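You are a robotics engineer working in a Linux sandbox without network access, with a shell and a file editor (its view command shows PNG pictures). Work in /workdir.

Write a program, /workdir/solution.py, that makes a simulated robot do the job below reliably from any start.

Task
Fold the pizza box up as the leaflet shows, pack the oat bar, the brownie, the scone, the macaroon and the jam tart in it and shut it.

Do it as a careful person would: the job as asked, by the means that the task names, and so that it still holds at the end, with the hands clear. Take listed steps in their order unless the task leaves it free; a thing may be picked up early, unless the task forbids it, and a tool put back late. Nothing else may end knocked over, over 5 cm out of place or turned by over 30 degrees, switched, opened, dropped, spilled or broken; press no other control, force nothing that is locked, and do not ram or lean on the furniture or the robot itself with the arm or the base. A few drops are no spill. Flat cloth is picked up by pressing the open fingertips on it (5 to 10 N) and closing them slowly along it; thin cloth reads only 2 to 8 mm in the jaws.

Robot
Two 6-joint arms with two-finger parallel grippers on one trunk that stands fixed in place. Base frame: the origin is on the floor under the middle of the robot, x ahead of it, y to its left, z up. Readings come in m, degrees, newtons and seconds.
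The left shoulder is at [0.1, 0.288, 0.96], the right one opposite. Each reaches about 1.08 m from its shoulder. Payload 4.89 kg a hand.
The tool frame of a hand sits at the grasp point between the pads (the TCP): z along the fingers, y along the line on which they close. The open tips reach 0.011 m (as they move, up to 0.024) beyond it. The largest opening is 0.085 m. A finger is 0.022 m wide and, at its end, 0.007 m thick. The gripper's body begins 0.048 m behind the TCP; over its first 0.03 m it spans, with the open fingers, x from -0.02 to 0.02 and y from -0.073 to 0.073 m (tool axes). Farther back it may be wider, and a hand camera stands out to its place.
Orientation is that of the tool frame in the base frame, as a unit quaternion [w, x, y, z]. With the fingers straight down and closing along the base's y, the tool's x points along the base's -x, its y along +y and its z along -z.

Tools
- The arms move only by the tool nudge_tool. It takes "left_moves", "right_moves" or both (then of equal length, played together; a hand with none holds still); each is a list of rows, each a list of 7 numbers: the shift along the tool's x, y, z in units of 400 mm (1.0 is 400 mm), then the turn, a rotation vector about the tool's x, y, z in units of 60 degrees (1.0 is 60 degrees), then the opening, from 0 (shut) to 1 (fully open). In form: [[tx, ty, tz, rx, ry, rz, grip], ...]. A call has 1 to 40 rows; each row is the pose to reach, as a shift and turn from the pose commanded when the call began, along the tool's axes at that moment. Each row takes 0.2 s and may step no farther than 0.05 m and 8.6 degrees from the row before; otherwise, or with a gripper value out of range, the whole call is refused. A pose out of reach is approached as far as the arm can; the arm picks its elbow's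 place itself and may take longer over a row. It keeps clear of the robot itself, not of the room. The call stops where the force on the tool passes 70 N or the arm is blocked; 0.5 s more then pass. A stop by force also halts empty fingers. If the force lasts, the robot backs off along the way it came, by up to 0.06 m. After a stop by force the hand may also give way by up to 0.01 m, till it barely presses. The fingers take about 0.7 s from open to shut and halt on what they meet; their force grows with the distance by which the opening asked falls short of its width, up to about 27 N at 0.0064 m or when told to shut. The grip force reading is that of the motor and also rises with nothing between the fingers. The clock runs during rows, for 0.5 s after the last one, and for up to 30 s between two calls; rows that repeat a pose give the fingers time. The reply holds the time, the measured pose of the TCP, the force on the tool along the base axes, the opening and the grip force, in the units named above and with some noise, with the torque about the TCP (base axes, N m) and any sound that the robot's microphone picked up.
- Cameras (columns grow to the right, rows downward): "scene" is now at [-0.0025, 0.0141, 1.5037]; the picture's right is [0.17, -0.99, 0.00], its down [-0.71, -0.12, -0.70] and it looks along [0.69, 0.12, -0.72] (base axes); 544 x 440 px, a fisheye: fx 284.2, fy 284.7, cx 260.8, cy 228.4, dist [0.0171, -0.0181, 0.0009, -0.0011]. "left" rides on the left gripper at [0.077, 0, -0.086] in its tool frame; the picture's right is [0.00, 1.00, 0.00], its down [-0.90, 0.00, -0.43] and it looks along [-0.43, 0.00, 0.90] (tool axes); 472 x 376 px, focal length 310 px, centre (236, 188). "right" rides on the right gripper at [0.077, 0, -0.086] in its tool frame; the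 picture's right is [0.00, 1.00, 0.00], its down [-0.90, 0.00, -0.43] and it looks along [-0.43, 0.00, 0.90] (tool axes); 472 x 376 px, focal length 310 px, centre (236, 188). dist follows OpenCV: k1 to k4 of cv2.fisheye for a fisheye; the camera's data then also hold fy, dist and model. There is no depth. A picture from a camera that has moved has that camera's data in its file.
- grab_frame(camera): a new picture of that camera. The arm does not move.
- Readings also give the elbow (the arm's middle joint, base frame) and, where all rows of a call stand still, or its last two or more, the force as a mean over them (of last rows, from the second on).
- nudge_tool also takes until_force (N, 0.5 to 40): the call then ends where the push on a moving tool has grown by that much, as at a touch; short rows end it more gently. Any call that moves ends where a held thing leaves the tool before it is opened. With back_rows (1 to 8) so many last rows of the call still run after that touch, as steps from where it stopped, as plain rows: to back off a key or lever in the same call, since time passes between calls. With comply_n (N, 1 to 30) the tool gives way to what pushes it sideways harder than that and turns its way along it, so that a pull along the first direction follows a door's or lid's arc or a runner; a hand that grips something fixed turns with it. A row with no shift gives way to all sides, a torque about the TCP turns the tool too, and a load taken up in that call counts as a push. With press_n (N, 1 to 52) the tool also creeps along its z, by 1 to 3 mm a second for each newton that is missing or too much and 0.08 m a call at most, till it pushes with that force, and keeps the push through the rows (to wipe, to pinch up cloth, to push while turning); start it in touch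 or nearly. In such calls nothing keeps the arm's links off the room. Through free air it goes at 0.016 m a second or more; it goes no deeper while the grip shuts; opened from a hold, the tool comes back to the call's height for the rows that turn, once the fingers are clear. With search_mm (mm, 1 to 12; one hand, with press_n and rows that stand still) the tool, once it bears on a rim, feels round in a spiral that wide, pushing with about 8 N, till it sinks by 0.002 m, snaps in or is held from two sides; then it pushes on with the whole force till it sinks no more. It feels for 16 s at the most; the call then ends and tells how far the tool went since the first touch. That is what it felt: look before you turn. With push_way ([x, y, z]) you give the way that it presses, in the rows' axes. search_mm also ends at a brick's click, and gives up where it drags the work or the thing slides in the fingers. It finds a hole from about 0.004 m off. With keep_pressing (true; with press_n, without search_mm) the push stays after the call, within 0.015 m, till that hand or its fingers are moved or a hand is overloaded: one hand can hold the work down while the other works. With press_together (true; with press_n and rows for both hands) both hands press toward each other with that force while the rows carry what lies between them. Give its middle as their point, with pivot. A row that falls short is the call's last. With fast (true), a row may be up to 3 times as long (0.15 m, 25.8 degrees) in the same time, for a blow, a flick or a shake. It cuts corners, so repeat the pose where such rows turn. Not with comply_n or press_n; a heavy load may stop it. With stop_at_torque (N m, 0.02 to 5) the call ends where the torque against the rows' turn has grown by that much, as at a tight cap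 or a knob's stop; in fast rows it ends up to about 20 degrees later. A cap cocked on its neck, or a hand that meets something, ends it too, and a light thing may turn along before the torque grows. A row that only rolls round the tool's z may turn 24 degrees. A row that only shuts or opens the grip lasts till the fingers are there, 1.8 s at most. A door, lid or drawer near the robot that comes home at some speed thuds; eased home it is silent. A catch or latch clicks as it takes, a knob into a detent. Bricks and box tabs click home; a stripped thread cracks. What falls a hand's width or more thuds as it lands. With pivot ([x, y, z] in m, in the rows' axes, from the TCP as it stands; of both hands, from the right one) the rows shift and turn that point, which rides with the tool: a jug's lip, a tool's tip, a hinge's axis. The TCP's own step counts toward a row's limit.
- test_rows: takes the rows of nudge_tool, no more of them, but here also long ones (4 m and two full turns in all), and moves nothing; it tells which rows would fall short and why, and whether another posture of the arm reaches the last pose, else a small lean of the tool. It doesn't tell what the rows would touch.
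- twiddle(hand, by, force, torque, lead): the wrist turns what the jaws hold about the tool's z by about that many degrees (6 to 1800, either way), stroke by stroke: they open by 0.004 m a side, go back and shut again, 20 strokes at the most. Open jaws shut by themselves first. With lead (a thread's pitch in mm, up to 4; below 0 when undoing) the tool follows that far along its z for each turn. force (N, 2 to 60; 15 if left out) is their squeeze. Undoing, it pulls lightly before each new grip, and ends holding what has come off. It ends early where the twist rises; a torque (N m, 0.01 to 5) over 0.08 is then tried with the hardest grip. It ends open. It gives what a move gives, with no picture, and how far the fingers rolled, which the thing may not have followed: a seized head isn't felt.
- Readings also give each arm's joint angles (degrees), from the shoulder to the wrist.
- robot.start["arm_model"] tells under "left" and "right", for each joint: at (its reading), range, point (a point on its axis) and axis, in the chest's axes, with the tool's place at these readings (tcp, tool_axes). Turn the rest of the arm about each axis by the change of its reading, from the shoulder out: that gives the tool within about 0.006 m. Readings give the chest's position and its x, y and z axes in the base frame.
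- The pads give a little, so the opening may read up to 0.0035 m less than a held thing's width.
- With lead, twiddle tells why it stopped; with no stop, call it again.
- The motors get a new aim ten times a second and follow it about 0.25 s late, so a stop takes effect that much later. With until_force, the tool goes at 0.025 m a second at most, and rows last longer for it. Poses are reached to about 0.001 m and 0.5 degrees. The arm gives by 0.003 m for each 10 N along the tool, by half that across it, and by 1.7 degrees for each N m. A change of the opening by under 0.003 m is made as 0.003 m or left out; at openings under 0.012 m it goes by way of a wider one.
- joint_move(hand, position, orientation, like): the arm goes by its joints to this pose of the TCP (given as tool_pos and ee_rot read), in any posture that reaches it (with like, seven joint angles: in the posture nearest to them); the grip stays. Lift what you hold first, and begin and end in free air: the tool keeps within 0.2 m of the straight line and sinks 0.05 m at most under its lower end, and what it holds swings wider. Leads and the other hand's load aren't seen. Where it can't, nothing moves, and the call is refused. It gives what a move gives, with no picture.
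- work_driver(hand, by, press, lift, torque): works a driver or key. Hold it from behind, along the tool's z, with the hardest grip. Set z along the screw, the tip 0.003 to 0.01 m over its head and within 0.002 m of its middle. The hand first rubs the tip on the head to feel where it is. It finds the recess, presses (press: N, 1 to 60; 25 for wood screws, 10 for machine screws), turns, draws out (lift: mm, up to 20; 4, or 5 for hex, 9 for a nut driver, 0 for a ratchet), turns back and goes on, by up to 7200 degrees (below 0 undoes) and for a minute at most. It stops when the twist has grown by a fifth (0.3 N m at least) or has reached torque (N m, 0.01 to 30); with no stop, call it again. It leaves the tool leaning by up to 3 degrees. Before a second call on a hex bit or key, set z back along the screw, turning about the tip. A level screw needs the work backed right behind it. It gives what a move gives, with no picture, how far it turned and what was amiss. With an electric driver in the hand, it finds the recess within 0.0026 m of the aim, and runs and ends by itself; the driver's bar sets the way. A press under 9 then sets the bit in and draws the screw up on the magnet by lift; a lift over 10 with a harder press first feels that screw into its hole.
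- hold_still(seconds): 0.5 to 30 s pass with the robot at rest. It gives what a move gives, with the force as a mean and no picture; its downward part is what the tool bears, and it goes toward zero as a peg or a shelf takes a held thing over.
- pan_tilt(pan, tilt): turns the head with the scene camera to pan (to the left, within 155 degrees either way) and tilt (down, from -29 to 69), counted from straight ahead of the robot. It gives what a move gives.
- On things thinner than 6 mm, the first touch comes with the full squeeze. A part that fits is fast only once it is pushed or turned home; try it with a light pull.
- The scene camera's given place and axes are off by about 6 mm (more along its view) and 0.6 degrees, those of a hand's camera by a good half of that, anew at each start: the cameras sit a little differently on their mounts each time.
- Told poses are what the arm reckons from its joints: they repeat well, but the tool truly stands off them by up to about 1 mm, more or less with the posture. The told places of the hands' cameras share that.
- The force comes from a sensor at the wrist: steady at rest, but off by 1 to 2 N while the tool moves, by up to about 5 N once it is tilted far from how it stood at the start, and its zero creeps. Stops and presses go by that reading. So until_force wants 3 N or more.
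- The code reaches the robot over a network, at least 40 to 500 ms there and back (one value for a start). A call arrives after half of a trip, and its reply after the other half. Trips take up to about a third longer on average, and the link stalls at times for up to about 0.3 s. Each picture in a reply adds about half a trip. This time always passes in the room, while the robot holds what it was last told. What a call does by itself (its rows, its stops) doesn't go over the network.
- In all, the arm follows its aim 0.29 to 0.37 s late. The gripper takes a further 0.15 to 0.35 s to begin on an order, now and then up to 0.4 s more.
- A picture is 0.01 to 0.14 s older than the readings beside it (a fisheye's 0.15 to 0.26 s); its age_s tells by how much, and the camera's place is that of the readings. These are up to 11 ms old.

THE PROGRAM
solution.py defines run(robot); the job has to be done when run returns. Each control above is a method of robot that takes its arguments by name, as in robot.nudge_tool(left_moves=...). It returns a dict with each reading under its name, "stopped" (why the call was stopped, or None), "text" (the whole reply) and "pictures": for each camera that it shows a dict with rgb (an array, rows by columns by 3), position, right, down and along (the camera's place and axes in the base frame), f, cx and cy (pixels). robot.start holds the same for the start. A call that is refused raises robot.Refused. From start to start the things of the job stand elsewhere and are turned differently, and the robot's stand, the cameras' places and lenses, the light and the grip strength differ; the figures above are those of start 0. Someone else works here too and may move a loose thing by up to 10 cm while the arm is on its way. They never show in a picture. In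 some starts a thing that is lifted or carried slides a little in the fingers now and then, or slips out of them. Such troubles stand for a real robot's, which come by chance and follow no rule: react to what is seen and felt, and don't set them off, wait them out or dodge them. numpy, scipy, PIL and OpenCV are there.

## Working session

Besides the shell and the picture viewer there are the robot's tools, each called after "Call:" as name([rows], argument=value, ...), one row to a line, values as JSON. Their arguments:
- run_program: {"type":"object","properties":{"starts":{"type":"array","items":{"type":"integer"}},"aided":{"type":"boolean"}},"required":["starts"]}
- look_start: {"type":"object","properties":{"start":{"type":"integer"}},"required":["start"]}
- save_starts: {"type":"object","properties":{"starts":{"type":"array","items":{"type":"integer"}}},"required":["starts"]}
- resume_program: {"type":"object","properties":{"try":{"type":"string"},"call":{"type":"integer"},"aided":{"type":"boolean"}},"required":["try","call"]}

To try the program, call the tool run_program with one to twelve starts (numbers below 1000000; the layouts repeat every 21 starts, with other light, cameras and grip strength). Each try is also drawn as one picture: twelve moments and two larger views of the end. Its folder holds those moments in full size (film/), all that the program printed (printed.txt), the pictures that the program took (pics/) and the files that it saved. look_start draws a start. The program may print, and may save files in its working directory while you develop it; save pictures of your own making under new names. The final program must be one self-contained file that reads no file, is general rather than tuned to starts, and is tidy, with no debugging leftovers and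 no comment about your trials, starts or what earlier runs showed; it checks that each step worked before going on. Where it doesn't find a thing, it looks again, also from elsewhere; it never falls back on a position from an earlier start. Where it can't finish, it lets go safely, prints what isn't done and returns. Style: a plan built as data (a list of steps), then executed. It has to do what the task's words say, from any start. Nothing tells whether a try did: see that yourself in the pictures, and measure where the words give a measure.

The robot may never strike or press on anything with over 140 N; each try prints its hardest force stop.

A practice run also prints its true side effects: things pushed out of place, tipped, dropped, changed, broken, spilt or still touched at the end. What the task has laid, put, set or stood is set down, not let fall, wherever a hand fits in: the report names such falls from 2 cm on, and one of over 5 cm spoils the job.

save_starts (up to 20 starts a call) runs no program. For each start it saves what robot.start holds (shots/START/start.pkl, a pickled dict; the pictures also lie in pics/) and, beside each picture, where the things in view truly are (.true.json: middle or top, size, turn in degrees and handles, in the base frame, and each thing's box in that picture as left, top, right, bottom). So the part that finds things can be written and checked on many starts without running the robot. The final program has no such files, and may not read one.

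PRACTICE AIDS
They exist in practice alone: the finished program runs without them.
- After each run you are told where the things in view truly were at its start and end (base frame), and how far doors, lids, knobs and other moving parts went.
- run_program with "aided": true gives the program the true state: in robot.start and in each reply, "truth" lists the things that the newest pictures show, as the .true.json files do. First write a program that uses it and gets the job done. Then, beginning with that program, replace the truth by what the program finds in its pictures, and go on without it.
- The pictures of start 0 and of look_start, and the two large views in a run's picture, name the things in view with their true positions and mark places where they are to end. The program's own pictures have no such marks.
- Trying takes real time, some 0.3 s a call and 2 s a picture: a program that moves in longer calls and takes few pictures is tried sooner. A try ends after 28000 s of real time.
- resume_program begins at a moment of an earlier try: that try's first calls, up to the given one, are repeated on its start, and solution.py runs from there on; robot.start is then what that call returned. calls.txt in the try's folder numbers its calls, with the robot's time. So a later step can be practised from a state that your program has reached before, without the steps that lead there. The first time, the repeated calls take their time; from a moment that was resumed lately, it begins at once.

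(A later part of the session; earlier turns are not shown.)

```bash
cd /workdir && cat src/c_motion.py src/g_plan.py
```

```text
# ---------------------------------------------------------------- keeping clear

ROOMY = 0.02
CLEAR = 0.1                                   # height over the table at which a hand is free to travel
HIGH = 1.24                                   # height at which a hand hides nothing from the head
TRUNK = Block(np.array([-0.13, 0, 0.3]), np.eye(3), np.array([0.3, 0.55, 0.5]))
CAMERA_PLACE = np.array([0.077, 0, -0.086])
CAMERA_AXES = np.stack([Y, unit([-0.9, 0, -0.43]), unit([-0.43, 0, 0.9])], 1)


class Option(NamedTuple):
    """One way to do a stroke: the hand, the choices made, their cost and the poses that the hand passes."""
    hand: str
    choice: tuple
    cost: float
    poses: list


def sweep(hand, poses):
    """The arm's balls at each pose; None if one is out of reach or the wrist would pass its limit."""
    rolls = []
    for pose in poses:
        rolls.append(roll_of(hand, pose))
        if rolls[-1] is None:
            return None
    if np.abs(np.unwrap(rolls, period=360)).max() > ROLL_LIMIT:
        return None
    return [balls(hand, pose) for pose in poses]


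class Cell:
    """The robot together with what it knows of the table and the things on it."""

    def __init__(self, robot):
        self.rig = Rig(robot)
        self.mounts = {camera: np.zeros(6) for camera in (*HANDS, "scene")}
        self.whites = {camera: [] for camera in self.mounts}
        self.table = None
        self.fixtures = {}         # blocks that must not be touched
        self.carton = None
        self.fresh = False         # whether the carton has been held, and left alone, since it was last seen
        self.holder = None         # the hand that presses the carton down
        self.pastries = {}         # where each pastry was last seen
        self.doubt = 0.0           # how much chance weighs in a choice, so that another attempt goes another way
        self.chance = np.random.default_rng(0)

    @property
    def top(self):
        return self.table.corner[2]

    def room_gap(self, body, blocks=(), without=()):
        top = self.table.block((0, 0, -0.1), (self.table.depth, self.table.length, 0))
        fixtures = [block for name, block in self.fixtures.items() if name not in without]
        return min(block_gap(body[FINGER_BALLS:], [top]), block_gap(body, [*fixtures, *blocks]))

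    def widen(self):
        """Keep farther from the walls and the trunk from now on."""
        for name, block in self.fixtures.items():
            if name not in ("board", "leaflet"):
                self.fixtures[name] = block._replace(rounding=min(block.rounding + 0.008, 0.024))

    def body(self, hand):
        pose = self.rig.aim[hand]
        for back in np.arange(0, 0.2, 0.01):
            body = balls(hand, pose.shifted(back * unit(SHOULDER[hand] - pose.p)))
            if body is not None:
                return body
        return hand_balls(pose.grip) * [0, 0, 0, 1] + [*pose.p, 0.1]

    # Routes

    def blend(self, hand, start, goal, vias):
        """Poses from start to goal by way of (share of the turn, place) points; None if out of reach."""
        rolls = [roll_of(hand, start), roll_of(hand, goal)]
        if rolls[0] is None:
            rolls[0] = MIRROR[hand] * self.rig.reading[hand + "_joint angles"][-1]
        tilt = math.degrees(math.acos(np.clip(start.R[:, 2] @ goal.R[:, 2], -1, 1)))
        stops, poses = [(0.0, start.p), *vias, (1.0, goal.p)], []
        for (t0, p0), (t1, p1) in zip(stops, stops[1:]):
            count = math.ceil(max(np.linalg.norm(p1 - p0) / 0.035,
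                                  (t1 - t0) * math.hypot(tilt, rolls[1] - rolls[0]) / 7, 1))
            for k in np.arange(1, count + 1) / count:
                t = t0 + (t1 - t0) * k
                poses.append(rolled_pose(hand, p0 + (p1 - p0) * k, unit(start.R[:, 2] * (1 - t) + goal.R[:, 2] * t),
                                         rolls[0] * (1 - t) + rolls[1] * t, goal.grip))
                if poses[-1] is None:
                    return None
        return poses

    def route(self, hand, goal):
        """The shortest way found that keeps clear of everything."""
        start, other, blocks = self.rig.aim[hand], self.body(OTHER[hand]), self.carton.blocks()

        def gap(pose):
            body = balls(hand, pose)
            if body is None:
                return ROOMY
            return min(self.room_gap(body, blocks), ball_gap(body, other), body[:FINGER_BALLS, 2].min() - self.top - 0.02)

        wanted = min(ROOMY, gap(start) - 0.003, gap(goal) - 0.003)
        home = level(SHOULDER[hand] - (start.p + goal.p) / 2)
        chance, best, best_gap = self.chance, None, -1.0
        for size in (0, *np.linspace(0.03, 0.3, 300)):
            shares = np.sort(chance.choice([0, 0, 0.25, 0.5, 0.75, 1, 1], chance.integers(1, 4) if size else 0))
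            vias = [(chance.choice([t, 0.5]) if len(shares) == 1 else t, start.p + (goal.p - start.p) * t
                     + size * (chance.uniform(0, 1) * Z + chance.uniform(-0.1, 1) * home
                               + chance.uniform(-1, 1) * cross(Z, home))) for t in shares]
            poses = self.blend(hand, start, goal, vias)
            if poses is None:
                continue
            least = 1.0
            for k in chance.permutation(len(poses)):
                least = min(least, gap(poses[k]))
                if least < min(best_gap, wanted):
                    break
            if least >= wanted:
                return poses
            if least > best_gap:
                best, best_gap = poses, least
        return best if best_gap > 0.006 else None

    def join(self, hand, goal):
        """Go to a pose while the other hand stays where it is."""
        self.rig.settle(hand)
        poses = self.route(hand, goal)
        if poses is None:
            raise NoWay(f"there is no free way for the {hand} hand")
        self.rig.move(hand, poses, step=0.045)
        self.rig.settle(hand)

    def travel(self, hand, goal):
        if hand == self.holder:
            self.let_go()
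        try:
            self.join(hand, goal)
        except NoWay:
            self.park(OTHER[hand])
            self.join(hand, goal)

    def park(self, hand, avoid=None, height=HIGH):
        """Take a hand back toward its shoulder, clear of the balls to avoid."""
        if hand == self.holder:
            self.let_go()
        self.rig.settle(hand)
        now = self.rig.aim[hand]
        avoid = self.body(OTHER[hand]) if avoid is None else np.vstack([avoid, self.body(OTHER[hand])])
        roll, places = np.clip(roll_of(hand, now) or 0, -120, 120), []
        for bearing in range(-75, 46, 15):
            p = SHOULDER[hand] + 0.38 * swing(X, Y, bearing)[0]
            pose = rolled_pose(hand, np.array([p[0], p[1], height]), -Z, roll, now.grip)
            body = balls(hand, pose)
            places.append((2 * min(self.room_gap(body), 0.05) + min(ball_gap(body, avoid), 0.15)
                           - 0.0003 * abs(bearing - math.degrees(math.asin(self.table.inward[1]))), pose))
        for _, pose in sorted(places, key=lambda place: -place[0])[:2]:
            poses = self.route(hand, pose)
            if poses:
                self.rig.move(hand, poses, step=0.045)
                return True
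        return False

    def make_way(self, hand, swept):
        """Clear the other hand out of the balls that this one will sweep."""
        if self.holder != OTHER[hand] and ball_gap(swept, self.body(OTHER[hand])) < 2 * ROOMY:
            self.park(OTHER[hand], swept, self.top + 0.3)

    def rise(self, hand):
        self.rig.shift(hand, max(self.top + CLEAR + 0.002 - self.rig.aim[hand].p[2], 0) * Z, step=0.03)

    def rank(self, options, blocks, without=()):
        """The options that can be done, best first, each with its score and the balls that it sweeps."""
        ranked = []
        for option in options:
            bodies = sweep(option.hand, option.poses)
            if bodies is not None:
                gap = min(self.room_gap(body, blocks, without) for body in bodies)
                if gap > 0.001:
                    score = min(gap, ROOMY) - option.cost + self.chance.uniform(0, self.doubt)
                    ranked.append((score, option, np.vstack(bodies)))
        return sorted(ranked, key=lambda entry: -entry[0])

    def options(self, stroke, choices, hands=HANDS):
        """stroke(carton, *choice) gives a cost and poses."""
        made = [(choice, *stroke(self.carton, *choice)) for choice in itertools.product(*choices)]
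        return [Option(hand, *entry) for hand in hands for entry in made]

    # Looking

    def view(self, camera):
        picture = self.rig.robot.grab_frame(camera=camera)["pictures"][camera]
        view = View(camera, picture, np.vstack([self.body(hand) for hand in HANDS]), self.mounts[camera])
        self.whites[camera].append(view.white())
        return view

    def white(self, camera):
        return np.median(self.whites[camera], 0)

    def foresee(self, hand, pose):
        """The view that a hand would have from a pose."""
        right, down, along = (pose.R @ CAMERA_AXES).T
        picture = {**self.rig.robot.start["pictures"][hand], "position": pose.p + pose.R @ CAMERA_PLACE,
                   "right": right, "down": down, "along": along}
        arms = [balls(hand, pose), *([self.body(self.holder)] if self.holder else [])]
        return View(hand, picture, np.vstack(arms), np.zeros(6))

    def viewpoints(self, hands, target, distance, slant=0):
        """Poses that point a hand's camera at a target, about slant degrees off the vertical; the best first."""
        options = []
        for hand, (lean, veer), roll in itertools.product(
                hands, [(0, 0), *itertools.product((18, 36), (0, -50, 50))], range(0, 360, 30)):
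            home = level(SHOULDER[hand] - target)
            R = axes(leaning(turn(Z, veer) @ home, lean), turn(Z, roll) @ home)
            along = R @ CAMERA_AXES[:, 2]
            pose = Pose(target - distance * along - R @ CAMERA_PLACE, R, 1.0)
            cost = 0.0004 * abs(math.degrees(math.acos(-along[2])) - slant) + 0.0001 * lean
            effort = 0.00004 * degrees_between(R, self.rig.aim[hand].R) + 0.01 * np.linalg.norm(pose.p - self.rig.aim[hand].p)
            options.append(Option(hand, (), cost + effort, [pose]))
        return [(score, option, body) for score, option, body in self.rank(options, self.carton.blocks())
                if score + option.cost > 0.012 and (not self.holder or ball_gap(body, self.body(self.holder)) > ROOMY)]

    def telling(self, carton, view, marks):
        """Which marks have bare table behind them and run across the carton, and which run along it."""
        points, edge, _ = mark_places(carton, marks)
        behind = view.place + (points - view.place) * ((self.top - view.place[2]) / (points[:, 2:] - view.place[2]))
        depth, along, _ = self.table.local(behind).T
        bare = (depth > 0.015) & (along > 0.015) & (along < self.table.length - 0.015)
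        for centre, R, half, rounding in self.fixtures.values():
            bare &= (np.abs((behind - centre) @ R)[:, :2] > half[:2] + rounding + 0.008).any(1)
        across = np.abs(edge @ carton.x) > 0.6
        return bare & across, bare & ~across

    def best_views(self, hands, focus, slant=0, watch=()):
        """Viewpoints sorted by how much of the carton's contour they show, and how plainly the watched angles."""
        rated, bent = [], self.carton.folded({name: self.carton.angles[name] - 10 for other in watch for name in other})
        for score, option, body in self.viewpoints(hands, self.carton.at(*focus), 0.33, slant)[:48 if watch else 24]:
            view = self.foresee(option.hand, option.poses[0])
            marks = contour(self.carton, view)
            across, along = self.telling(self.carton, view, marks)
            moved = ((contour_pixels(bent, view, marks) - contour_pixels(self.carton, view, marks)) * marks[:, 6:]).sum(1)
            plain = np.minimum(np.abs(moved[across | along]), 8).sum()
            rated.append((score + 0.0008 * min(across.sum(), 40) + 0.0005 * min(along.sum(), 60) + 0.0002 * min(plain, 150),
                          option, body))
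        return sorted(rated, key=lambda entry: -entry[0])

    def agrees(self, carton, matches, loose=()):
        """Whether the marks that must show were found, leaving out the panels whose angles are in doubt."""
        for view, marks, hits in matches:
            firm = ~np.isin(marks[:, 0], [list(PANELS).index(n) for name in loose for n in with_children(name)])
            for expected in self.telling(carton, view, marks):
                if hits[expected & firm].sum() < 0.5 * (expected & firm).sum() - 3:
                    return False
        return True

    def fit(self, view, watch):
        """Fit the carton to a view; watch lists other angles that panels may have. Returns whether it fits."""
        loose = sorted({name for other in watch for name in other})
        play = {name: 3.0 for name, angle in self.carton.angles.items() if angle} | dict.fromkeys(loose, 7.0)
        best = (-1.0, None, None)
        for angles in [{}, *watch]:
            carton, matches = fit_carton(self.carton.folded(angles), [view], play)
            found = expected = 1
            for _, marks, hits in matches:
                bare = np.logical_or(*self.telling(carton, view, marks))
                found, expected = found + hits[bare].sum(), expected + bare.sum()
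            if found / expected > best[0] + 0.04:
                best = (found / expected, carton, matches)
            if best[0] > 0.88:
                break
        _, carton, matches = best
        if not self.agrees(carton, matches, loose):
            return False
        self.carton = self.carton.placed(carton.centre, carton.yaw).folded({name: carton.angles[name] for name in loose})
        return True

    def look(self, hands=HANDS, focus=(0, 0), watch=(), slant=0):
        """Take a hand's camera over the carton and bring the carton's place and the watched angles up to date."""
        tried = []
        for _, option, body in self.best_views([hand for hand in hands if hand != self.holder], focus, slant, watch):
            if any(degrees_between(R, option.poses[0].R) < 40 for R in tried):
                continue
            tried.append(option.poses[0].R)
            self.make_way(option.hand, body)
            self.travel(option.hand, option.poses[0])
            if self.fit(self.view(option.hand), watch):
                self.fresh = bool(self.holder)
                return
            if len(tried) == 2:
                break
        raise Failed("the carton is not seen where it should be")

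    def glance(self, camera):
        """Make sure, from where a camera is, that the carton has not been moved since the last look."""
        view = self.view(camera)
        carton, matches = fit_carton(self.carton, [view], {n: 3.0 for n, angle in self.carton.angles.items() if angle})
        shift = np.linalg.norm(carton.centre - self.carton.centre)
        say("     glance", camera, self.agrees(carton, matches), round(shift, 4))
        if not self.agrees(carton, matches) or shift > (0.012 if camera == "scene" else 0.008):
            raise Failed("the carton has been moved")

    # Sharing the work between the hands

    def alone(self, stroke, choices, blocks=(), without=()):
        """Choose a one-handed stroke, clear the other hand out of its way and go to its first pose."""
        self.let_go()
        ranked = self.rank(self.options(stroke, choices), blocks, without)
        if not ranked:
            raise Failed("it is out of reach")
        _, option, swept = ranked[0]
        self.make_way(option.hand, swept)
        self.travel(option.hand, option.poses[0])
        return option

    def holds(self, hand, spots):
        """Ways to press the carton down with two fingertips at one of the spots."""
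        for k, spot in enumerate(spots):
            point = self.carton.at(*spot, CARD)
            if self.table.local(point)[0] < 0.035:
                continue
            home = level(SHOULDER[hand] - point)
            for veer, lean, flip in itertools.product(range(-80, 81, 20), (12, 25, 35, 43), (1, -1)):
                toward = turn(Z, veer) @ home
                R = axes(leaning(toward, lean), flip * toward)
                p = point - R[:, 2] * tip_depth(0.5)
                p[2] = point[2] + tip_reach(R, -Z, 0.5)
                pose = Pose(p, R, 0.5)
                yield Option(hand, (), 0.001 * k + 0.00005 * abs(lean - 25), [pose.shifted(0.085 * Z), pose])

    def team(self, options, spots, moving, states):
        """Choose a stroke and a hold that keep clear of each other, and of the carton in the states that it passes."""
        passed = [block for state in states for block in self.carton.folded(state).blocks()]
        strokes = self.rank(options, self.carton.blocks(without=moving))
        best = (-1.0, None, None, None)
        for hand in HANDS:
            own = [stroke for stroke in strokes if stroke[1].hand == hand]
            if not own:
                continue
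            holds = self.rank(self.holds(OTHER[hand], spots), passed)
            if self.holder == OTHER[hand] and any(np.linalg.norm(self.carton.at(*spot) - self.held_at()) < 0.025
                                                  for spot in spots):
                body = self.body(self.holder)
                if block_gap(body, passed) > 0.004:
                    holds.insert(0, (min(block_gap(body, passed), ROOMY) + 0.012, None, body))
            for (score, option, swept), (hold_score, hold, body) in itertools.product(own, holds):
                if score + hold_score + 1.5 * ROOMY > best[0]:
                    gap = ball_gap(swept, body)
                    total = score + hold_score + 1.5 * min(gap, ROOMY)
                    if gap > 0.006 and total > best[0]:
                        best = (total, option, hold, body)
        if best[1] is None:
            raise Failed("the hands cannot both get at it")
        return best[1:]

    def hold(self, option, body):
        self.let_go()
        self.make_way(option.hand, body)
        self.travel(option.hand, option.poses[0])
        if self.rig.move(option.hand, [option.poses[1].shifted(0.004 * Z)], step=0.005, until_force=8):
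            raise Failed("something is under the holding hand")
        self.holder = option.hand
        self.rig.press(self.holder, 40, keep_pressing=True)

    def together(self, stroke, choices, spots, moving, states):
        """Choose as team does, press the carton down, look at it and go to the stroke's first pose."""
        for _ in range(3):
            before = self.carton
            option, hold, body = self.team(self.options(stroke, choices), spots, moving, states)
            if hold:
                self.hold(hold, body)
            elif self.rig.force(self.holder)[2] < 25:
                self.rig.press(self.holder, 40, keep_pressing=True)
            if not self.fresh:
                self.look([option.hand], focus=(0, np.clip(spots[0][1], -0.16, 0)))
            if np.linalg.norm(self.carton.centre - before.centre) < 0.006 and abs(self.carton.yaw - before.yaw) < 2:
                poses = stroke(self.carton, *option.choice)[1]
                self.travel(option.hand, poses[0])
                if self.holder:
                    self.fresh = False
                    return option.hand, option.choice, poses
        raise Failed("the carton does not stay where it is held")

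    def held_at(self):
        pose = self.rig.aim[self.holder]
        return pose.p + pose.R[:, 2] * tip_depth(pose.grip)

    def let_go(self):
        hand, self.holder, self.fresh = self.holder, None, False
        if hand:
            self.rig.shift(hand, 0.035 * Z, step=0.012)
            self.rig.settle(hand)
            self.rise(hand)


# ---------------------------------------------------------------- getting one's bearings

def head_view(cell, point):
    cell.rig.take(cell.rig.robot.pan_tilt(pan=math.degrees(math.atan2(point[1], point[0])), tilt=45))
    cell.rig.wait(0.6)
    return cell.view("scene")


def measure_room(cell, view):
    """The table, and what stands on it and may stand round it."""
    table = cell.table = find_table(view, cell.carton)
    length, depth = table.length, table.depth
    cell.fixtures = {
        "trunk": TRUNK,
        "left wall": table.block((-1.5, length + 0.002, -0.7), (1, length + 0.5, 1.2)),
        "right wall": table.block((-1.5, -0.5, -0.7), (1, -0.09, 1.2)),
        "right post": table.block((-0.05, -0.5, -0.7), (1, 0, 1.2)),
        "back wall": table.block((depth, -0.5, -0.7), (1, length + 0.5, 1.2)),
        "leaflet": find_leaflet(view, cell.carton, table),
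        "board": find_board(view, cell.carton, table),
    }


def feel_table(cell):
    """The table's height, from a touch on the carton's base."""
    def stroke(carton, veer, lean, flip):
        toward = turn(Z, veer) @ -carton.x
        R = axes(leaning(toward, lean), flip * toward)
        pose = Pose(carton.at(0, 0, CARD) + Z * tip_reach(R, -Z), R)
        return 0.0004 * lean, [pose.shifted(0.08 * Z), pose.shifted(0.012 * Z)]

    hand, _, _, poses = cell.alone(stroke, [(0, -60, 60), (0, 15, 30), (1, -1)])
    cell.rig.move(hand, poses[1:], step=0.02)
    if not cell.rig.shift(hand, -0.024 * Z, step=0.001, until_force=4):
        raise Failed("the table was not felt")
    height = cell.rig.tip_height(hand) - CARD
    cell.rise(hand)
    return height


def survey(cell):
    """Find the blank and the room with the head, then the blank's exact place and the cameras' with both hands."""
    for hand in HANDS:
        cell.rig.shift(hand, (HIGH - cell.rig.aim[hand].p[2]) * Z)
    found = []
    for pan in (-15, 25, -55, 60):
        ahead = Carton(0.7 * swing(X, Y, pan)[0] + TABLE_HEIGHT * Z, 0)
        found.append(search_carton(head_view(cell, ahead.centre), ahead, 0.45, np.arange(-180, 180, 5)))
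        if found[-1][0] > 0.09:
            break
    guess = max(found, key=lambda entry: entry[0])[1]
    views = [head_view(cell, guess.centre)]
    score, guess = search_carton(views[0], guess, 0.15, np.arange(-180, 180, 5))
    if score < 0.06:
        raise Failed("the blank was not found")
    cell.carton = fit_carton(guess, views, {})[0]
    measure_room(cell, views[0])
    for hand in sorted(HANDS, key=lambda hand: np.linalg.norm(SHOULDER[hand] - cell.carton.centre)):
        choices, taken = cell.best_views([hand], (0, -0.02), slant=15), []
        for _ in range(min(3, len(choices))):
            _, option, body = max(choices, key=lambda entry: entry[0] + 0.0005 * min(
                [degrees_between(R, entry[1].poses[0].R) for R in taken] + [130]))
            taken.append(option.poses[0].R)
            cell.make_way(hand, body)
            cell.travel(hand, option.poses[0])
            views.append(cell.view(hand))
    cell.carton, matches = fit_carton(cell.carton, views, {}, cell.mounts, height_play=0.01)
    measure_room(cell, views[0])
    if not cell.agrees(cell.carton, matches[1:]):
        raise Failed("the views of the blank do not agree")
    centre = np.array([*cell.carton.centre[:2], feel_table(cell)])
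    cell.carton = fit_carton(cell.carton.placed(centre, cell.carton.yaw), views, {}, cell.mounts)[0]
    measure_room(cell, views[0])


def find_again(cell):
    """Lift both hands out of the head's view, search for the carton and look at it closely."""
    for hand in HANDS:
        cell.park(hand)
    view = head_view(cell, cell.carton.centre)
    score, guess = search_carton(view, cell.carton, 0.16, np.arange(-40, 41, 4))
    if score > 0.05:
        cell.carton = guess.placed(fit_carton(guess, [view], {})[0].centre, guess.yaw)
    cell.look()


# ---------------------------------------------------------------- the plan

class Step(NamedTuple):
    says: str
    action: object
    arguments: tuple = ()


AT_EDGE = 0.058     # from the table's edge to the base's middle while the lid has to overhang
BASE = [(0, 0), (0, 0.025), (0, -0.025), (0.02, 0.045), (0.02, -0.045), (-0.02, 0.045), (-0.02, -0.045)]
BASE_BACK = [(0, -0.02), (0, -0.04), (0.025, -0.035), (-0.02, -0.035), (0, 0)]
BASE_FRONT = [(0, 0.02), (0, 0.04), (0.025, 0.035), (-0.02, 0.035), (0, 0)]
LID = [(0, -0.23), (0.02, -0.23), (0, -0.19), (-0.02, -0.2), (0, -0.27)]

PLAN = [
    Step("find the blank", survey),
    Step("fold the near side up", fold_up, ("near side", (-0.05, 0, 0.05, -0.07), [(0.02, 0.02), (0.04, 0), *BASE], 141)),
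    Step("draw the blank to the table's edge", slide, ("near side", AT_EDGE, 0.245, 0.04, 0.39)),
    Step("fold the far side up", fold_up, ("far side", (0.05, 0, -0.05), [(-0.018, -0.02), (-0.018, 0.02), *BASE], 141)),
    Step("fold the far front ear in", fold_ear, ("far front ear", BASE_BACK, 147)),
    Step("fold the near front ear in", fold_ear, ("near front ear", BASE_BACK, 147)),
    Step("fold the near back ear in", fold_ear, ("near back ear", BASE_FRONT, 153)),
    Step("fold the far back ear in", fold_ear, ("far back ear", BASE_FRONT, 153)),
    Step("stand the front wall up", raise_front, (BASE_BACK,)),
    Step("roll the front wall over its ears and lock it", roll_wall, (BASE_BACK,)),
    Step("bring the lid within reach of both hands", slide, ("front wall", AT_EDGE, 0.13, 0.13)),
    Step("fold the back wall up", raise_lid, (BASE_FRONT, 1)),
    Step("lay the lid on the table", lay_lid, (BASE_FRONT,)),
    Step("fold the near wing up", fold_up, ("near wing", (0.012, 0.05, -0.025, -0.05), LID, 146)),
    Step("fold the far wing up", fold_up, ("far wing", (-0.012, -0.05, 0.025, 0.05), LID, 146)),
    Step("fold the flap up", fold_up, ("flap", (0, 0.025), LID, 155)),
    Step("raise the lid", raise_lid, (BASE_FRONT, 9)),
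    Step("push the box fully onto the table", slide, ("front wall", 0.11, 0.14, 0.13)),
    *(Step(f"pack the {name}", pack, (name,)) for name in PASTRIES),
    Step("shut the lid", shut_lid),
    Step("take the hands away", clear_hands),
]
ATTEMPTS = 5


def withdraw(cell):
    """Take both hands out of whatever they are at, the holding one last."""
    for hand in sorted(HANDS, key=lambda hand: hand == cell.holder) if cell.table else ():
        try:
            if hand == cell.holder:
                cell.let_go()
            cell.rig.back_out(hand, cell.top + CLEAR)
        except Failed as trouble:
            print(f"while backing out, {trouble}")


def carry_out(cell, step):
    for attempt in range(ATTEMPTS):
        cell.doubt = 0.003 * attempt
        try:
            if attempt and step.action is not survey:
                find_again(cell)
            step.action(cell, *step.arguments)
            return True
        except (Failed, cell.rig.robot.Refused) as trouble:
            print(f"{step.says}: {trouble}")
            if isinstance(trouble, Blocked):
                cell.widen()
            withdraw(cell)
    return False


def run(robot):
    cell = Cell(robot)
    for done, step in enumerate(PLAN):
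        if not carry_out(cell, step):
            print("Not done:", "; ".join(rest.says for rest in PLAN[done:]))
            return
    print("The box is folded, packed and shut.")
```

```bash
cd /workdir && cat src/e_lid.py src/dev.py src/exp.py; cat tools/sub.py tools/p1.py tools/p2.py tools/pdata.py tools/dent.py
```

```text
# ---------------------------------------------------------------- moving the carton and working its lid

def slide(cell, name, depth, nose, middle, elbow_room=0.0):
    """Pinch an upright wall and slide the carton square to the table, its base's middle this far from the edge.
    It goes to the place midway between the arms, plus middle, as far as nose keeps it off the board."""
    rig, table = cell.rig, cell.table
    cell.let_go()
    cell.look()
    start = cell.carton
    centre, R, half, _ = cell.fixtures["board"]
    board = table.local(centre + (grid(np.zeros(3), X, (1, 1), 0.05) * half) @ R.T).reshape(-1, 3)
    room = board[board[:, 0] < depth + 0.2, 1].min(initial=table.length) - nose
    along = min(room, middle - (table.corner + depth * table.inward)[1] / table.R[1, 1])
    while np.linalg.norm((table.corner + table.R @ (depth, along - 0.1, 0) - SHOULDER["right"])[:2]) < elbow_room:
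        depth += 0.005
    yaw = start.yaw + math.degrees(math.atan2(table.inward @ start.y, table.inward @ start.x))

    def way_by(aside):
        stops = [start.centre, table.corner + table.R @ (depth, min(along, table.local(start.centre)[1]) - aside, 0),
                 table.corner + table.R @ (depth, along, 0)]
        turned = [start.placed(stops[0] + (stops[1] - stops[0]) * t, start.yaw + (yaw - start.yaw) * t)
                  for t in np.linspace(0, 1, 5)]
        return turned + [start.placed(stops[2], yaw)]

    def board_gap(carton):
        return block_gap(np.c_[mark_places(carton, MARKS)[0], np.zeros(len(MARKS))], [cell.fixtures["board"]])

    way = max((way_by(aside) for aside in (0, 0.02, 0.04, 0.06)), key=lambda way: min(0.015, *map(board_gap, way[1:])))

    def pinch(carton, along, lean, flip):
        point, sideways, away, face = carton.plate(name)
        R = axes(-swing(away, sideways, lean)[0], flip * sideways)
        point = point + along * sideways + 0.03 * away + (0.0035 if name == "front wall" else 0) * face
        return Pose(point - R[:, 2] * tip_depth(0), R)

    def stroke(_, along, lean, flip):
        grasps = [pinch(carton, along, lean, flip) for carton in way]
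        return 0.0002 * abs(lean) + 0.05 * abs(along), [grasps[0].shifted(0.06 * Z).opened(0.5), grasps[0].opened(0.5),
                                                         *grasps, grasps[-1].shifted(0.06 * Z).opened(0.4)]

    hand, _, _, poses = cell.alone(stroke, [(0, -0.04, 0.04), (0, -15, 15, -30, 30), FLIPS])
    cell.glance(hand)
    if rig.move(hand, poses[1:2], step=0.005, until_force=5):
        raise Failed(f"the fingers came down on the {name}")
    rig.grip(hand, 0)
    if not 0.001 < rig.width(hand) < 0.012:
        raise Failed(f"the {name} is not between the fingers")
    rig.move(hand, poses[2:-1], step=0.012)
    rig.grip(hand, 0.4)
    rig.move(hand, poses[-1:], step=0.025)
    cell.carton = way[-1]
    cell.look()
    if abs(table.local(cell.carton.centre)[0] - depth) > 0.008 or abs(cell.carton.yaw - yaw) > 3:
        raise Failed("the carton did not come along")


def lid_state(total):
    return {"back wall": min(total, 90), "lid": max(total - 90, 0)}


def raise_lid(cell, spots, seconds):
    """Reach under the lid where it overhangs the table and swing it up with the back wall."""
    rig = cell.rig
    width = 0.087 if cell.carton.angles["near wing"] > 45 else 0.117

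    def under(carton, R, total):
        point, _, away, face = carton.folded(lid_state(total)).plate("lid")
        tips = point + 0.03 * away - carton.x * width - face * CARD / 2 + R[:, 2] * 0.012
        across = unit(cross(away, R[:, 2]))
        across *= np.sign(across @ face)
        return Pose(tips - across * tip_reach(R, across) - R[:, 2] * tip_depth(0), R)

    def stroke(carton, veer, lean, roll):
        z = leaning(turn(Z, veer) @ -carton.x, lean)
        arc = [under(carton, axes(z, turn(z, roll) @ Z), total) for total in (0, 25, 50, 75, 90)]
        beside = arc[0].shifted(-0.008 * Z - 0.035 * carton.x)
        cost = 0.0001 * abs(veer) + 0.0003 * abs(lean - 58) + 0.003 * (roll % 180 > 0)
        return cost, [beside.shifted(0.09 * Z), beside, arc[0].shifted(-0.008 * Z), *arc, arc[2].shifted(-0.05 * carton.x)]

    hand, _, poses = cell.together(stroke, [(0, -20, 20, -35, 35, 50), (48, 56, 65), (0, 90, 180, 270)], spots,
                                   with_children("back wall"), [lid_state(total) for total in (50, 75, 92)])
    arc = [under(cell.carton, poses[0].R, total) for total in np.arange(0, 91, 5)]
    rig.move(hand, poses[1:3], step=0.015, dwell=1)
    idle = rig.force(hand)
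    rig.move(hand, arc, dwell=1)
    borne = np.linalg.norm(rig.force(hand) - idle)
    note("raised", hand, borne)
    probe(cell)
    rig.wait(seconds)
    rig.move(hand, [*arc[:7:-1], arc[8].shifted(-0.05 * cell.carton.x)])
    cell.rise(hand)
    cell.carton = cell.carton.folded({"back wall": 38 if borne > 1.5 else 0})
    cell.look(focus=(0, -0.08), watch=either("back wall", 38, 31, 45, 24, 52, 12, 0))
    if cell.carton.angles["back wall"] < 18:
        raise Failed("the back wall did not stay up")


def lay_lid(cell, spots):
    """Lay the lid back on the table, which backs it while its wings and flap are folded."""
    begin = cell.carton.angles["back wall"] + 12

    def stroke(carton, x, sideways, flip):
        R, cost = finger_axes(-carton.y, 0, sideways, flip)
        poses = []
        for total in np.linspace(begin, 0, 8):
            point, _, away, face = carton.folded(lid_state(total)).plate("lid")
            touch = point + 0.02 * away + x * carton.x + face * CARD / 2 + 0.011 * carton.y
            poses.append(Pose(touch - carton.x * (R[:, 2] @ carton.x) * tip_depth(0) + Z * tip_reach(R, -Z), R))
        return cost + 0.02 * abs(x), [poses[0].shifted(0.04 * Z), *poses]

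    hand, _, poses = cell.together(stroke, [(0, 0.04), (0, -15, 15), FLIPS], spots, with_children("back wall"),
                                   [lid_state(begin - 12)])
    cell.rig.move(hand, poses[1:], step=0.01)
    cell.rig.wait(4)
    note("laid", hand, cell.rig.force(hand))
    cell.rise(hand)
    cell.carton = cell.carton.folded({"back wall": 0})
    cell.look(focus=(0, -0.12), watch=either("back wall", 6, 13, 24, 38))
    if cell.carton.angles["back wall"] > 12:
        raise Failed("the lid did not stay down")
    cell.carton = cell.carton.folded({"back wall": 0})


def swing_lid(cell):
    """One hand bears on the front wall and guides the flap, the other swings the lid over from behind its crease."""
    rig, carton, begin = cell.rig, cell.carton, 34

    def behind(veer, x, roll, total):
        point, _, away, face = carton.folded(lid_state(total)).plate("lid")
        toward = turn(Z, veer) @ -carton.y
        z = leaning(toward, np.interp(total, (60, 150), (66, 30)))
        R = axes(z, turn(z, roll) @ toward)
        corners = tip_corners(R)
        p = point + 0.05 * away - face * CARD / 2 - corners[np.argmax(corners @ face)]
        return Pose(p + carton.x * (x - (p + R[:, 2] * tip_depth(0) - carton.centre) @ carton.x), R)

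    def push(_, veer, x, roll, back):
        arc = [behind(veer, x, roll, total) for total in np.linspace(begin, 180, 6)]
        return 0.0001 * (abs(veer) + abs(roll)) + 0.05 * (abs(x) + back), [arc[0].shifted(-back * carton.y), *arc]

    def guide(_, x, sideways, flip):
        z = unit(leaning(carton.y, 26) + carton.x * math.tan(math.radians(sideways)))
        R = axes(z, flip * carton.y)
        pose = Pose(carton.at(x, 0.098, 0.053) - 0.002 * flip * R[:, 0] - z * tip_depth(0) + Z * 0.007 * abs(R[2, 1]), R)
        return 0.0002 * abs(sideways) + 0.05 * abs(x), [pose.shifted(0.05 * Z), pose]

    passed = [block for total in (140, 155, 168) for block in carton.folded(lid_state(total)).blocks([*FRONT, "flap"])]
    hand = min(HANDS, key=lambda hand: SHOULDER[hand] @ carton.y)
    pushes = cell.options(push, [(0, -20, 20, -35, 35, -50, 50), (0, -0.04, 0.04), (0, -30, 30), (0.04, 0.07, 0.1)], [hand])
    pushes = [entry for entry in cell.rank(pushes, []) if block_gap(balls(hand, entry[1].poses[0]), carton.blocks()) > 0.006]
    guides = cell.rank(cell.options(guide, [(0, -0.04, 0.04), (0, 15, -15, 28), FLIPS], [OTHER[hand]]), passed)
    pairs = [(a[0] + b[0] + 1.5 * min(ball_gap(a[2], b[2]), ROOMY), a[1], b[1], a[2])
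             for a, b in itertools.product(pushes, guides) if ball_gap(a[2], b[2]) > 0.005]
    if not pairs:
        raise Failed("the hands cannot both get at the lid")
    _, pusher, hood, swept = max(pairs, key=lambda pair: pair[0])
    cell.make_way(pusher.hand, swept)
    cell.travel(pusher.hand, pusher.poses[0])
    cell.join(hood.hand, hood.poses[0])
    cell.glance(hood.hand)
    rig.move(hood.hand, [hood.poses[1].shifted(0.003 * Z)], step=0.02)
    rig.press(hood.hand, 22, keep_pressing=True)
    note("hood", hood.hand, rig.place(hood.hand) - hood.poses[1].p)
    if abs(rig.place(hood.hand)[2] - hood.poses[1].p[2] + 0.002) > 0.004:
        raise Failed("the guiding hand missed the front wall")
    rig.move(pusher.hand, pusher.poses[1:2], step=0.012)
    rig.move(pusher.hand, [behind(*pusher.choice[:3], total) for total in np.arange(172, begin, -3)[::-1]], dwell=1)
    note("swung", rig.force(pusher.hand))
    probe(cell)
    aim = rig.aim[hood.hand]
    rig.move(hood.hand, [aim.shifted(0.01 * (Z + carton.y)), aim.shifted(0.05 * (Z + carton.y))], step=0.01)
    rig.move(pusher.hand, [behind(*pusher.choice[:3], total) for total in (175, 178, 181)], dwell=1)
    probe(cell)
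    rig.wait(9)
    rig.shift(pusher.hand, 0.06 * Z, step=0.015)
    cell.carton = carton.folded({"back wall": 90, "lid": 90, "near wing": 88, "far wing": 88})


def shut_lid(cell):
    cell.look(focus=(0, -0.02), watch=either("back wall", 31, 45, 52))
    swing_lid(cell)
    cell.look(watch=either("lid", 82, 72, 60, 50), slant=40)
    if cell.carton.angles["lid"] < 85:
        raise Failed("the lid did not stay shut")


def clear_hands(cell):
    for hand in HANDS:
        if not cell.park(hand, height=cell.top + 0.3):
            raise Failed(f"the {hand} hand has no free way back")


# ---- development aids
NAMES={n:'pizza box '+n.replace('near wing','right lid wing').replace('far wing','left lid wing').replace('near','right').replace('far','left').replace('flap','lid flap') for n in PANELS if n!='base'}
SHORT={n:''.join(w[0] for w in n.split()) for n in NAMES}; SHORT.update({'far wing':'fwg','near wing':'nwg','flap':'flap','lid':'lid'})
SEEN={}; LOG=[]; TRUTH={}
def note(*a): print('   ',*[np.round(x,4) if isinstance(x,(np.ndarray,float)) else x for x in a])
def say(*a): TRACE.append(' '.join(map(str,a)))
def truth_of(cell,r):
    T={t['name']:t for t in r.get('truth',[])}; TRUTH.update(T)
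    ch={SHORT[n]:round(T[k]['now']) for n,k in NAMES.items() if k in T and abs(T[k]['now']-SEEN.get(n,0))>1.5}
    SEEN.update({n:T[k]['now'] for n,k in NAMES.items() if k in T and SHORT[n] in ch})
    if ch: say('     true',ch)
    return T
def true_pose(T):
    M={'pizza box':('centre',0,0),'pizza box right side':('pivot',-0.0915,0),'pizza box left side':('pivot',0.0915,0),'pizza box front wall':('pivot',0,0.0965),'pizza box back wall':('pivot',0,-0.0965)}
    A=np.array([v[1:] for k,v in M.items() if k in T]); B=np.array([T[k][v[0]][:2] for k,v in M.items() if k in T])
    if len(A)<2: return None
    a,b=A-A.mean(0),B-B.mean(0); psi=math.degrees(math.atan2((a[:,0]*b[:,1]-a[:,1]*b[:,0]).sum(),(a*b).sum()))
    return B.mean(0)-turn(Z,psi)[:2,:2]@A.mean(0),psi
def probe(cell,cam=None):
    if cam: cell.view(cam)
def probe_pastries(cell,found):
    T=getattr(cell,'T',{})
    say('     spot',len(LOG)-1,{n:(((p.foot-[*T[n]['centre'][:2],T[n]['foot_top_z'][0]])*1000).round().tolist() if n in T else '?') for n,p in found.items()},'missed',[n for n in PASTRIES if n in T and n not in found])
def _view(self,camera):
    r=self.rig.robot.grab_frame(camera=camera); self.T=truth_of(self,r)
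    v=View(camera,r['pictures'][camera],np.vstack([self.body(h) for h in HANDS]),self.mounts[camera])
    self.whites[camera].append(v.white())
    LOG.append(dict(camera=camera,picture=r['pictures'][camera],arms=v.arms,mount=self.mounts[camera].copy(),truth=self.T,step=STEP[0],t=self.rig.reading.get('t'),
                    carton=self.carton and (self.carton.centre,self.carton.yaw,dict(self.carton.angles)),table=self.table and tuple(self.table),fixtures={k:tuple(b) for k,b in self.fixtures.items()},
                    pastries={k:tuple(b) for k,b in self.pastries.items()},aim={h:tuple(p) for h,p in self.rig.aim.items()}))
    return v
Cell.view=_view
def error(cell):
    tp=true_pose(getattr(cell,'T',{}))
    return '' if tp is None else 'err %s %.1f'%(((cell.carton.centre[:2]-tp[0])*1000).round(1),cell.carton.yaw-tp[1])
_fit=Cell.fit
def fit_logged(self,view,watch):
    c=self.carton; ok=_fit(self,view,watch); LOG[-1]['watch']=watch
    (say if ok else print)('     look',len(LOG)-1,view.name,'ok' if ok else 'BAD','moved',((self.carton.centre-c.centre)*1000).round(1)[:2],error(self),{SHORT[n]:round(self.carton.angles[n]) for o in watch for n in o} or '')
    return ok
Cell.fit=fit_logged
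STEP=['']; SNAPS={}; TRACE=[]; COUNT=[0]; RESUME=None; ONLY=None
class Proxy:
    def __init__(s,robot): s._r=robot; s.start=dict(robot.start); s.Refused=robot.Refused
    def __getattr__(s,name):
        def call(**k):
            import inspect
            r=getattr(s._r,name)(**k); COUNT[0]+=1
            h=[h for h in HANDS if h+'_moves' in k]; f=lambda v,n=4:np.round(np.array(v,float),n).tolist()
            who='<'.join(x.function for x in inspect.stack(0)[1:6] if x.function not in('move','shift','carry_out','run'))
            line=f"{COUNT[0]} {r.get('t','')} {name if not h else h[0]} {who}"
            if h and name!='test_rows':
                h=h[0]; o={a:b for a,b in k.items() if 'moves' not in a and a!='push_way'}
                line+=f" n{len(k[h+'_moves'])} {o or ''} p{f(r[h+'_tool_pos'])} F{f(r[h+'_force'],1)} w{r[h+'_gripper_width']} g{r[h+'_finger_force']} oF{f(r[OTHER[h]+'_force'],0)} {r['stopped'] or ''} {[l for l in r['text'].splitlines() if l.startswith('heard') or 'short' in l or 'reach' in l] or ''}"
            TRACE.append(line); return r
        return call
def snapshot(cell):
    d={k:v for k,v in cell.__dict__.items() if k not in('rig','T','carton','table','fixtures','pastries')}
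    d.update(carton=cell.carton and (cell.carton.centre,cell.carton.yaw,dict(cell.carton.angles)),table=cell.table and tuple(cell.table),fixtures={k:tuple(b) for k,b in cell.fixtures.items()},pastries={k:tuple(b) for k,b in cell.pastries.items()},aim={h:tuple(p) for h,p in cell.rig.aim.items()},call=COUNT[0])
    import copy; return copy.deepcopy(d)
def restore(cell,d):
    d=dict(d); COUNT[0]=d.pop('call'); aim=d.pop('aim',None); d.pop('step',None)
    if aim: cell.rig.aim={h:Pose(*p) for h,p in aim.items()}
    d.update(carton=Carton(*d['carton']),table=Table(*d['table']),fixtures={k:Block(*b) for k,b in d['fixtures'].items()},pastries={k:Pastry(*b) for k,b in d['pastries'].items()})
    cell.__dict__.update(d)
_carry_out=carry_out
def carry_out(cell,step):
    global RESUME
    if RESUME:
        if step.says!=RESUME['step']: return True
        restore(cell,RESUME); RESUME=None
    if STEP[0] and STEP[0]==ONLY: SNAPS[step.says]=snapshot(cell); raise SystemExit
    SNAPS[step.says]=snapshot(cell); TRACE.append('== '+step.says)
    STEP[0]=step.says; print('T%.0f'%cell.rig.reading.get('t',0),'c%d'%COUNT[0],step.says); ok=_carry_out(cell,step)
    if step.action is survey and ok:
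        print('    ',error(cell),'top %.4f'%cell.top,'table',cell.table.corner[:2].round(3),round(cell.table.length,3),round(cell.table.depth,3))
    return ok
_run=run
def run(robot):
    import pickle
    robot=Proxy(robot)
    if RESUME: robot.start['pictures']={h:dict(rgb=np.zeros((376,472,3),np.uint8),**RESUME['lens'][h]) for h in HANDS}
    lens={h:{k:v for k,v in robot.start['pictures'][h].items() if k!='rgb'} for h in HANDS}
    try: _run(robot)
    except SystemExit: pass
    finally:
        with open('log.pkl','wb') as f: pickle.dump(LOG,f)
        with open('snaps.pkl','wb') as f: pickle.dump({k:{**v,'lens':lens} for k,v in SNAPS.items()},f)
        with open('trace.txt','w') as f: f.write('\n'.join(TRACE)+'\n')
ATTEMPTS=1
def griptest(cell,name):
    rig,kind=cell.rig,PASTRIES[name]
    for total in (4.5,6.2,6.2,7.7):
        pastry=seek(cell,name)
        others=[pastry_block(o,f) for o,f in cell.pastries.items() if o!=name]
        def stroke(_,*choice):
            c,p=transfer(cell,name,pastry,*choice); return c,p[:3]
        hand,choice,_,poses=cell.alone(stroke,[range(0,360,min(kind.turns,90)),(0,-12,12,-24,24),(0,),(1,),(0,),(0,)],others,without=['board'])
        above,take,up=poses; rig.move(hand,[take],step=0.01); out=[]; n0=len(TRACE)
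        def forces():
            f=[]
            for _ in range(3): rig.wait(0.5); f.append(rig.reading[hand+'_finger_force'])
            out.append((round(rig.width(hand)*1000,1),*f))
        for s in (total-6.2,total-3.1,total): rig.grip(hand,up.grip-s/1000/STROKE,dwell=2)
        forces(); g=rig.aim[hand].grip; lift=take.shifted(0.012*Z).opened(g); y=take.R[:,1]
        rig.move(hand,[lift,*[lift.shifted(0.02*s*y) for s in (1,-1,1,-1,1,-1,0)]],step=0.02); forces(); probe(cell,hand)
        rig.move(hand,[take.opened(g)],step=0.004); rig.grip(hand,take.grip,dwell=2); rig.move(hand,[above],step=0.02)
        print(name,total,out,'LEFT',[l.split()[3][:8] for l in TRACE[n0:] if 'left the tool' in l])
    seek(cell,name)
PLAN=[PLAN[0]]+[Step(s.says,griptest,s.arguments) for s in PLAN if s.action is pack and s.arguments[0] in ('brownie','scone','jam tart')]
def sub(f,*pairs):
    f='/workdir/src/'+f; s=open(f).read()
    for a,b in zip(pairs[::2],pairs[1::2]):
        assert a in s,(f,a); s=s.replace(a,b)
    open(f,'w').write(s)
def between(f,a,b,new):
    f='/workdir/src/'+f; s=open(f).read(); i=s.index(a); j=s.index(b,i) if b else len(s); open(f,'w').write(s[:i]+new+s[j:])
import sys; sys.path.insert(0,'/workdir/tools')
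from pdata import *
import collections,time
W=collections.defaultdict(list); V=[x for x in views() if len(sys.argv)<2 or any(x[0].startswith(a) for a in sys.argv[1:])]
for tag,v,T,e in V: W[tag.split(':')[0],v.name].append(v.white())
out=[]; t0=time.time()
for tag,v,T,e in V:
    c=S.Carton(*e['carton']); tb=S.Table(*e['table']); F=found(v,np.median(W[tag.split(':')[0],v.name],0),e)
    for n,k in S.PASTRIES.items():
        t=T.get(n); p=t and np.array([*t['centre'][:2],t['foot_top_z'][0]])
        vis=bool(t) and p[2]<0.756 and np.linalg.norm(p-v.place)<0.4 and v.sees(S.grid(p+[0,0,0.015],S.X,(0.025,0.025),0.025)).all()
        if n in F:
            tot,ed,pa=F[n]; err=(pa.foot-p)*1000 if t else np.full(3,999.); out.append((tag,n,vis,tot,ed,err,S.twist(k,pa.yaw-t['yaw']) if t else 0,e['step'],t and p[2]>0.756))
        elif vis: out.append((tag,n,vis,0,0,np.full(3,np.nan),0,e['step'],False))
pickle.dump(out,open('/tmp/p1.pkl','wb')); print(len(V),'views',round((time.time()-t0)/len(V),2),'s each')
for n in S.PASTRIES:
    R=[r for r in out if r[1]==n and not r[8]]; d=lambda r:np.hypot(*r[5][:2])
    good=[r for r in R if d(r)<15 and r[2]]; part=[r for r in R if d(r)<15 and not r[2]]; bad=[r for r in R if d(r)>=15]; miss=[r for r in R if r[2] and not d(r)<15]
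    q=lambda a,ps=(0,10,50,90,100):np.percentile(a,ps).round(2).tolist() if len(a) else []
    print(n,'good',len(good),'tot',q([r[3] for r in good]),'edge',q([r[4] for r in good]),'err',q([d(r) for r in good],(50,90,100)),'yaw',q([abs(r[6]) for r in good],(50,90,100)),'z>3',sum(abs(r[5][2])>3 for r in good))
    print('    partial',len(part),q([d(r) for r in part],(50,90,100)),'false',len(bad),[(r[0][2:],round(float(r[3]),2),round(float(r[4]),2)) for r in sorted(bad,key=lambda r:-r[3])[:4]],'miss',len(miss),[(r[0][2:],r[7][:4]) for r in miss[:8]])
for n in S.PASTRIES:
    R=[r for r in out if r[1]==n and not r[8]]; d=lambda r:np.hypot(*r[5][:2])
    print(n,'low',[(r[0][2:],round(float(r[3]),2),round(float(d(r)),1)) for r in sorted([r for r in R if d(r)<15 and r[2]],key=lambda r:r[3])[:3]],'err',[(r[0][2:],round(float(r[3]),2),round(float(d(r)),1),int(r[2])) for r in sorted([r for r in R if d(r)<15],key=lambda r:-d(r))[:3]])
"""p2.py tag/name ...: crops with true (green) and found (red) outlines"""
import sys; sys.path.insert(0,'/workdir/tools')
from pdata import *
import collections,cv2
from PIL import Image,ImageDraw
V={x[0]:x for x in views()}; W=collections.defaultdict(list)
for tag,v,T,e in V.values(): W[tag.split(':')[0],v.name].append(v.white())
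ims=[]
for a in sys.argv[1:]:
    tag,n=a.split('/'); tag=[t for t in V if t.endswith(tag)][0]; n=[k for k in S.PASTRIES if k.startswith(n)][0]; _,v,T,e=V[tag]; k=S.PASTRIES[n]
    F=found(v,np.median(W[tag.split(':')[0],v.name],0),e)
    f=F.get(n); f=f[-1] if f and not isinstance(f,S.Pastry) else f
    t=T.get(n); tp=t and S.Pastry(np.array([*t['centre'][:2],t['foot_top_z'][0]]),t['yaw'])
    c=v.pixels((f or tp).foot+[0,0,0.012]); h=0.06*310/np.linalg.norm((f or tp).foot-v.place); s=150/h
    im=Image.fromarray(np.asarray(v.lens['rgb'],np.uint8)).transform((300,300),Image.EXTENT,(c[0]-h+.5,c[1]-h+.5,c[0]+h+.5,c[1]+h+.5),Image.BICUBIC); d=ImageDraw.Draw(im)
    for p,col in ((tp,(0,255,0)),(f,(255,0,0))):
        if p:
            for q in (v.pixels(p.foot+S.top_outline(k,p,v.place).mean(0))-c+h)*s: d.ellipse([q[0]-1,q[1]-1,q[0]+1,q[1]+1],fill=col)
    d.text((2,2),a,fill=(255,255,0)); ims.append(im)
Wd=Image.new('RGB',(1500,300*((len(ims)+4)//5)))
for i,im in enumerate(ims): Wd.paste(im,(300*(i%5),300*(i//5)))
Wd.save('/workdir/view/a.png')
import sys,glob,json,pickle,os; sys.path.insert(0,'/workdir/tools')
from lg import *
from cam import load as cload
def views(shots=True):
    for f in sorted(glob.glob('/workdir/runs/*/log.pkl')):
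        run=f.split('/')[-2]
        if int(run[:3])<34: continue
        for k,e in enumerate(pickle.load(open(f,'rb'))):
            if run.startswith('043') and k>=12: continue
            if e['camera']!='scene' and e['step'][:4]!='shut' and any(n in e['truth'] for n in S.PASTRIES) and e['carton']:
                yield f'{run}:{k}',S.View(e['camera'],e['picture'],e['arms'],e['mount']),e['truth'],e
def found(v,white,e):
    F={}
    for edges,n,p in S.rate_pastries(v,white,S.Table(*e['table']),S.Carton(*e['carton']),S.Block(*e['fixtures']['board'])):
        if n not in F and all(np.linalg.norm(p.foot-o[2].foot)>0.03 for o in F.values()): F[n]=(edges,edges,p)
    return F
"""dent.py RUN...: apparent length/width of the pastries in the views from above"""
import sys,glob; sys.path.insert(0,'/workdir/tools')
from lg import *
def measure(v,white,n,p,yaw):
    k=S.PASTRIES[n]; best=(-1,)
    for y in ([yaw] if k.turns>=90 else range(0,180,20)):
      for a in np.arange(-10,3,1.):
        for b in (np.arange(-10,3,1.) if k.turns>=90 else (-1,0,1)):
            kk=k._replace(size=(k.size[0]+a/1000,k.size[1]+b/1000,k.size[2]))
            feet=S.grid(p,S.X,(0.003,0.003),0.001).reshape(-1,3)
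            R=S.top_outline(kk,S.Pastry(p,y),v.place); m=R.mean(0); R=m+(R-m)*0.55
            i,o=(S.shade(v.at(v.pixels(feet[:,None]+r)),white) for r in R)
            st=np.linalg.norm((i-o)/(0.12,0.12,0.4),axis=-1); sc=(st/np.hypot(st,1)*np.sqrt(S.likeness(i,k.colours))).mean(1).max()
            if sc>best[0]: best=(sc,a,b)
    return best
if __name__=='__main__':
  for run in sys.argv[2:]:
    L=log(run)
    for n in sys.argv[1].split(','):
        n=[k for k in S.PASTRIES if k.startswith(n)][0]; out=[]
        for i,e in enumerate(L):
            t=e['truth'].get(n)
            if not t or e['camera']=='scene': continue
            v=S.View(e['camera'],e['picture'],e['arms'],e['mount']); p=np.array([*t['centre'][:2],t['foot_top_z'][0]])
            if p[2]<0.756 and S.unit(v.place-p)[2]>0.97 and S.shows(v,n,S.Pastry(p,t['yaw'])) and sum(o[1]==('B' if p[2]>0.746 else 'c') for o in out)<int(__import__('os').environ.get('N',2)):
                white=np.median([S.View(x['camera'],x['picture'],x['arms'],x['mount']).white() for x in L if x['camera']==e['camera']][:8],0)
                out.append((i,'B' if p[2]>0.746 else 'c',*map(int,measure(v,white,n,p,t['yaw'])[1:])))
        print(run,n,out)
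```

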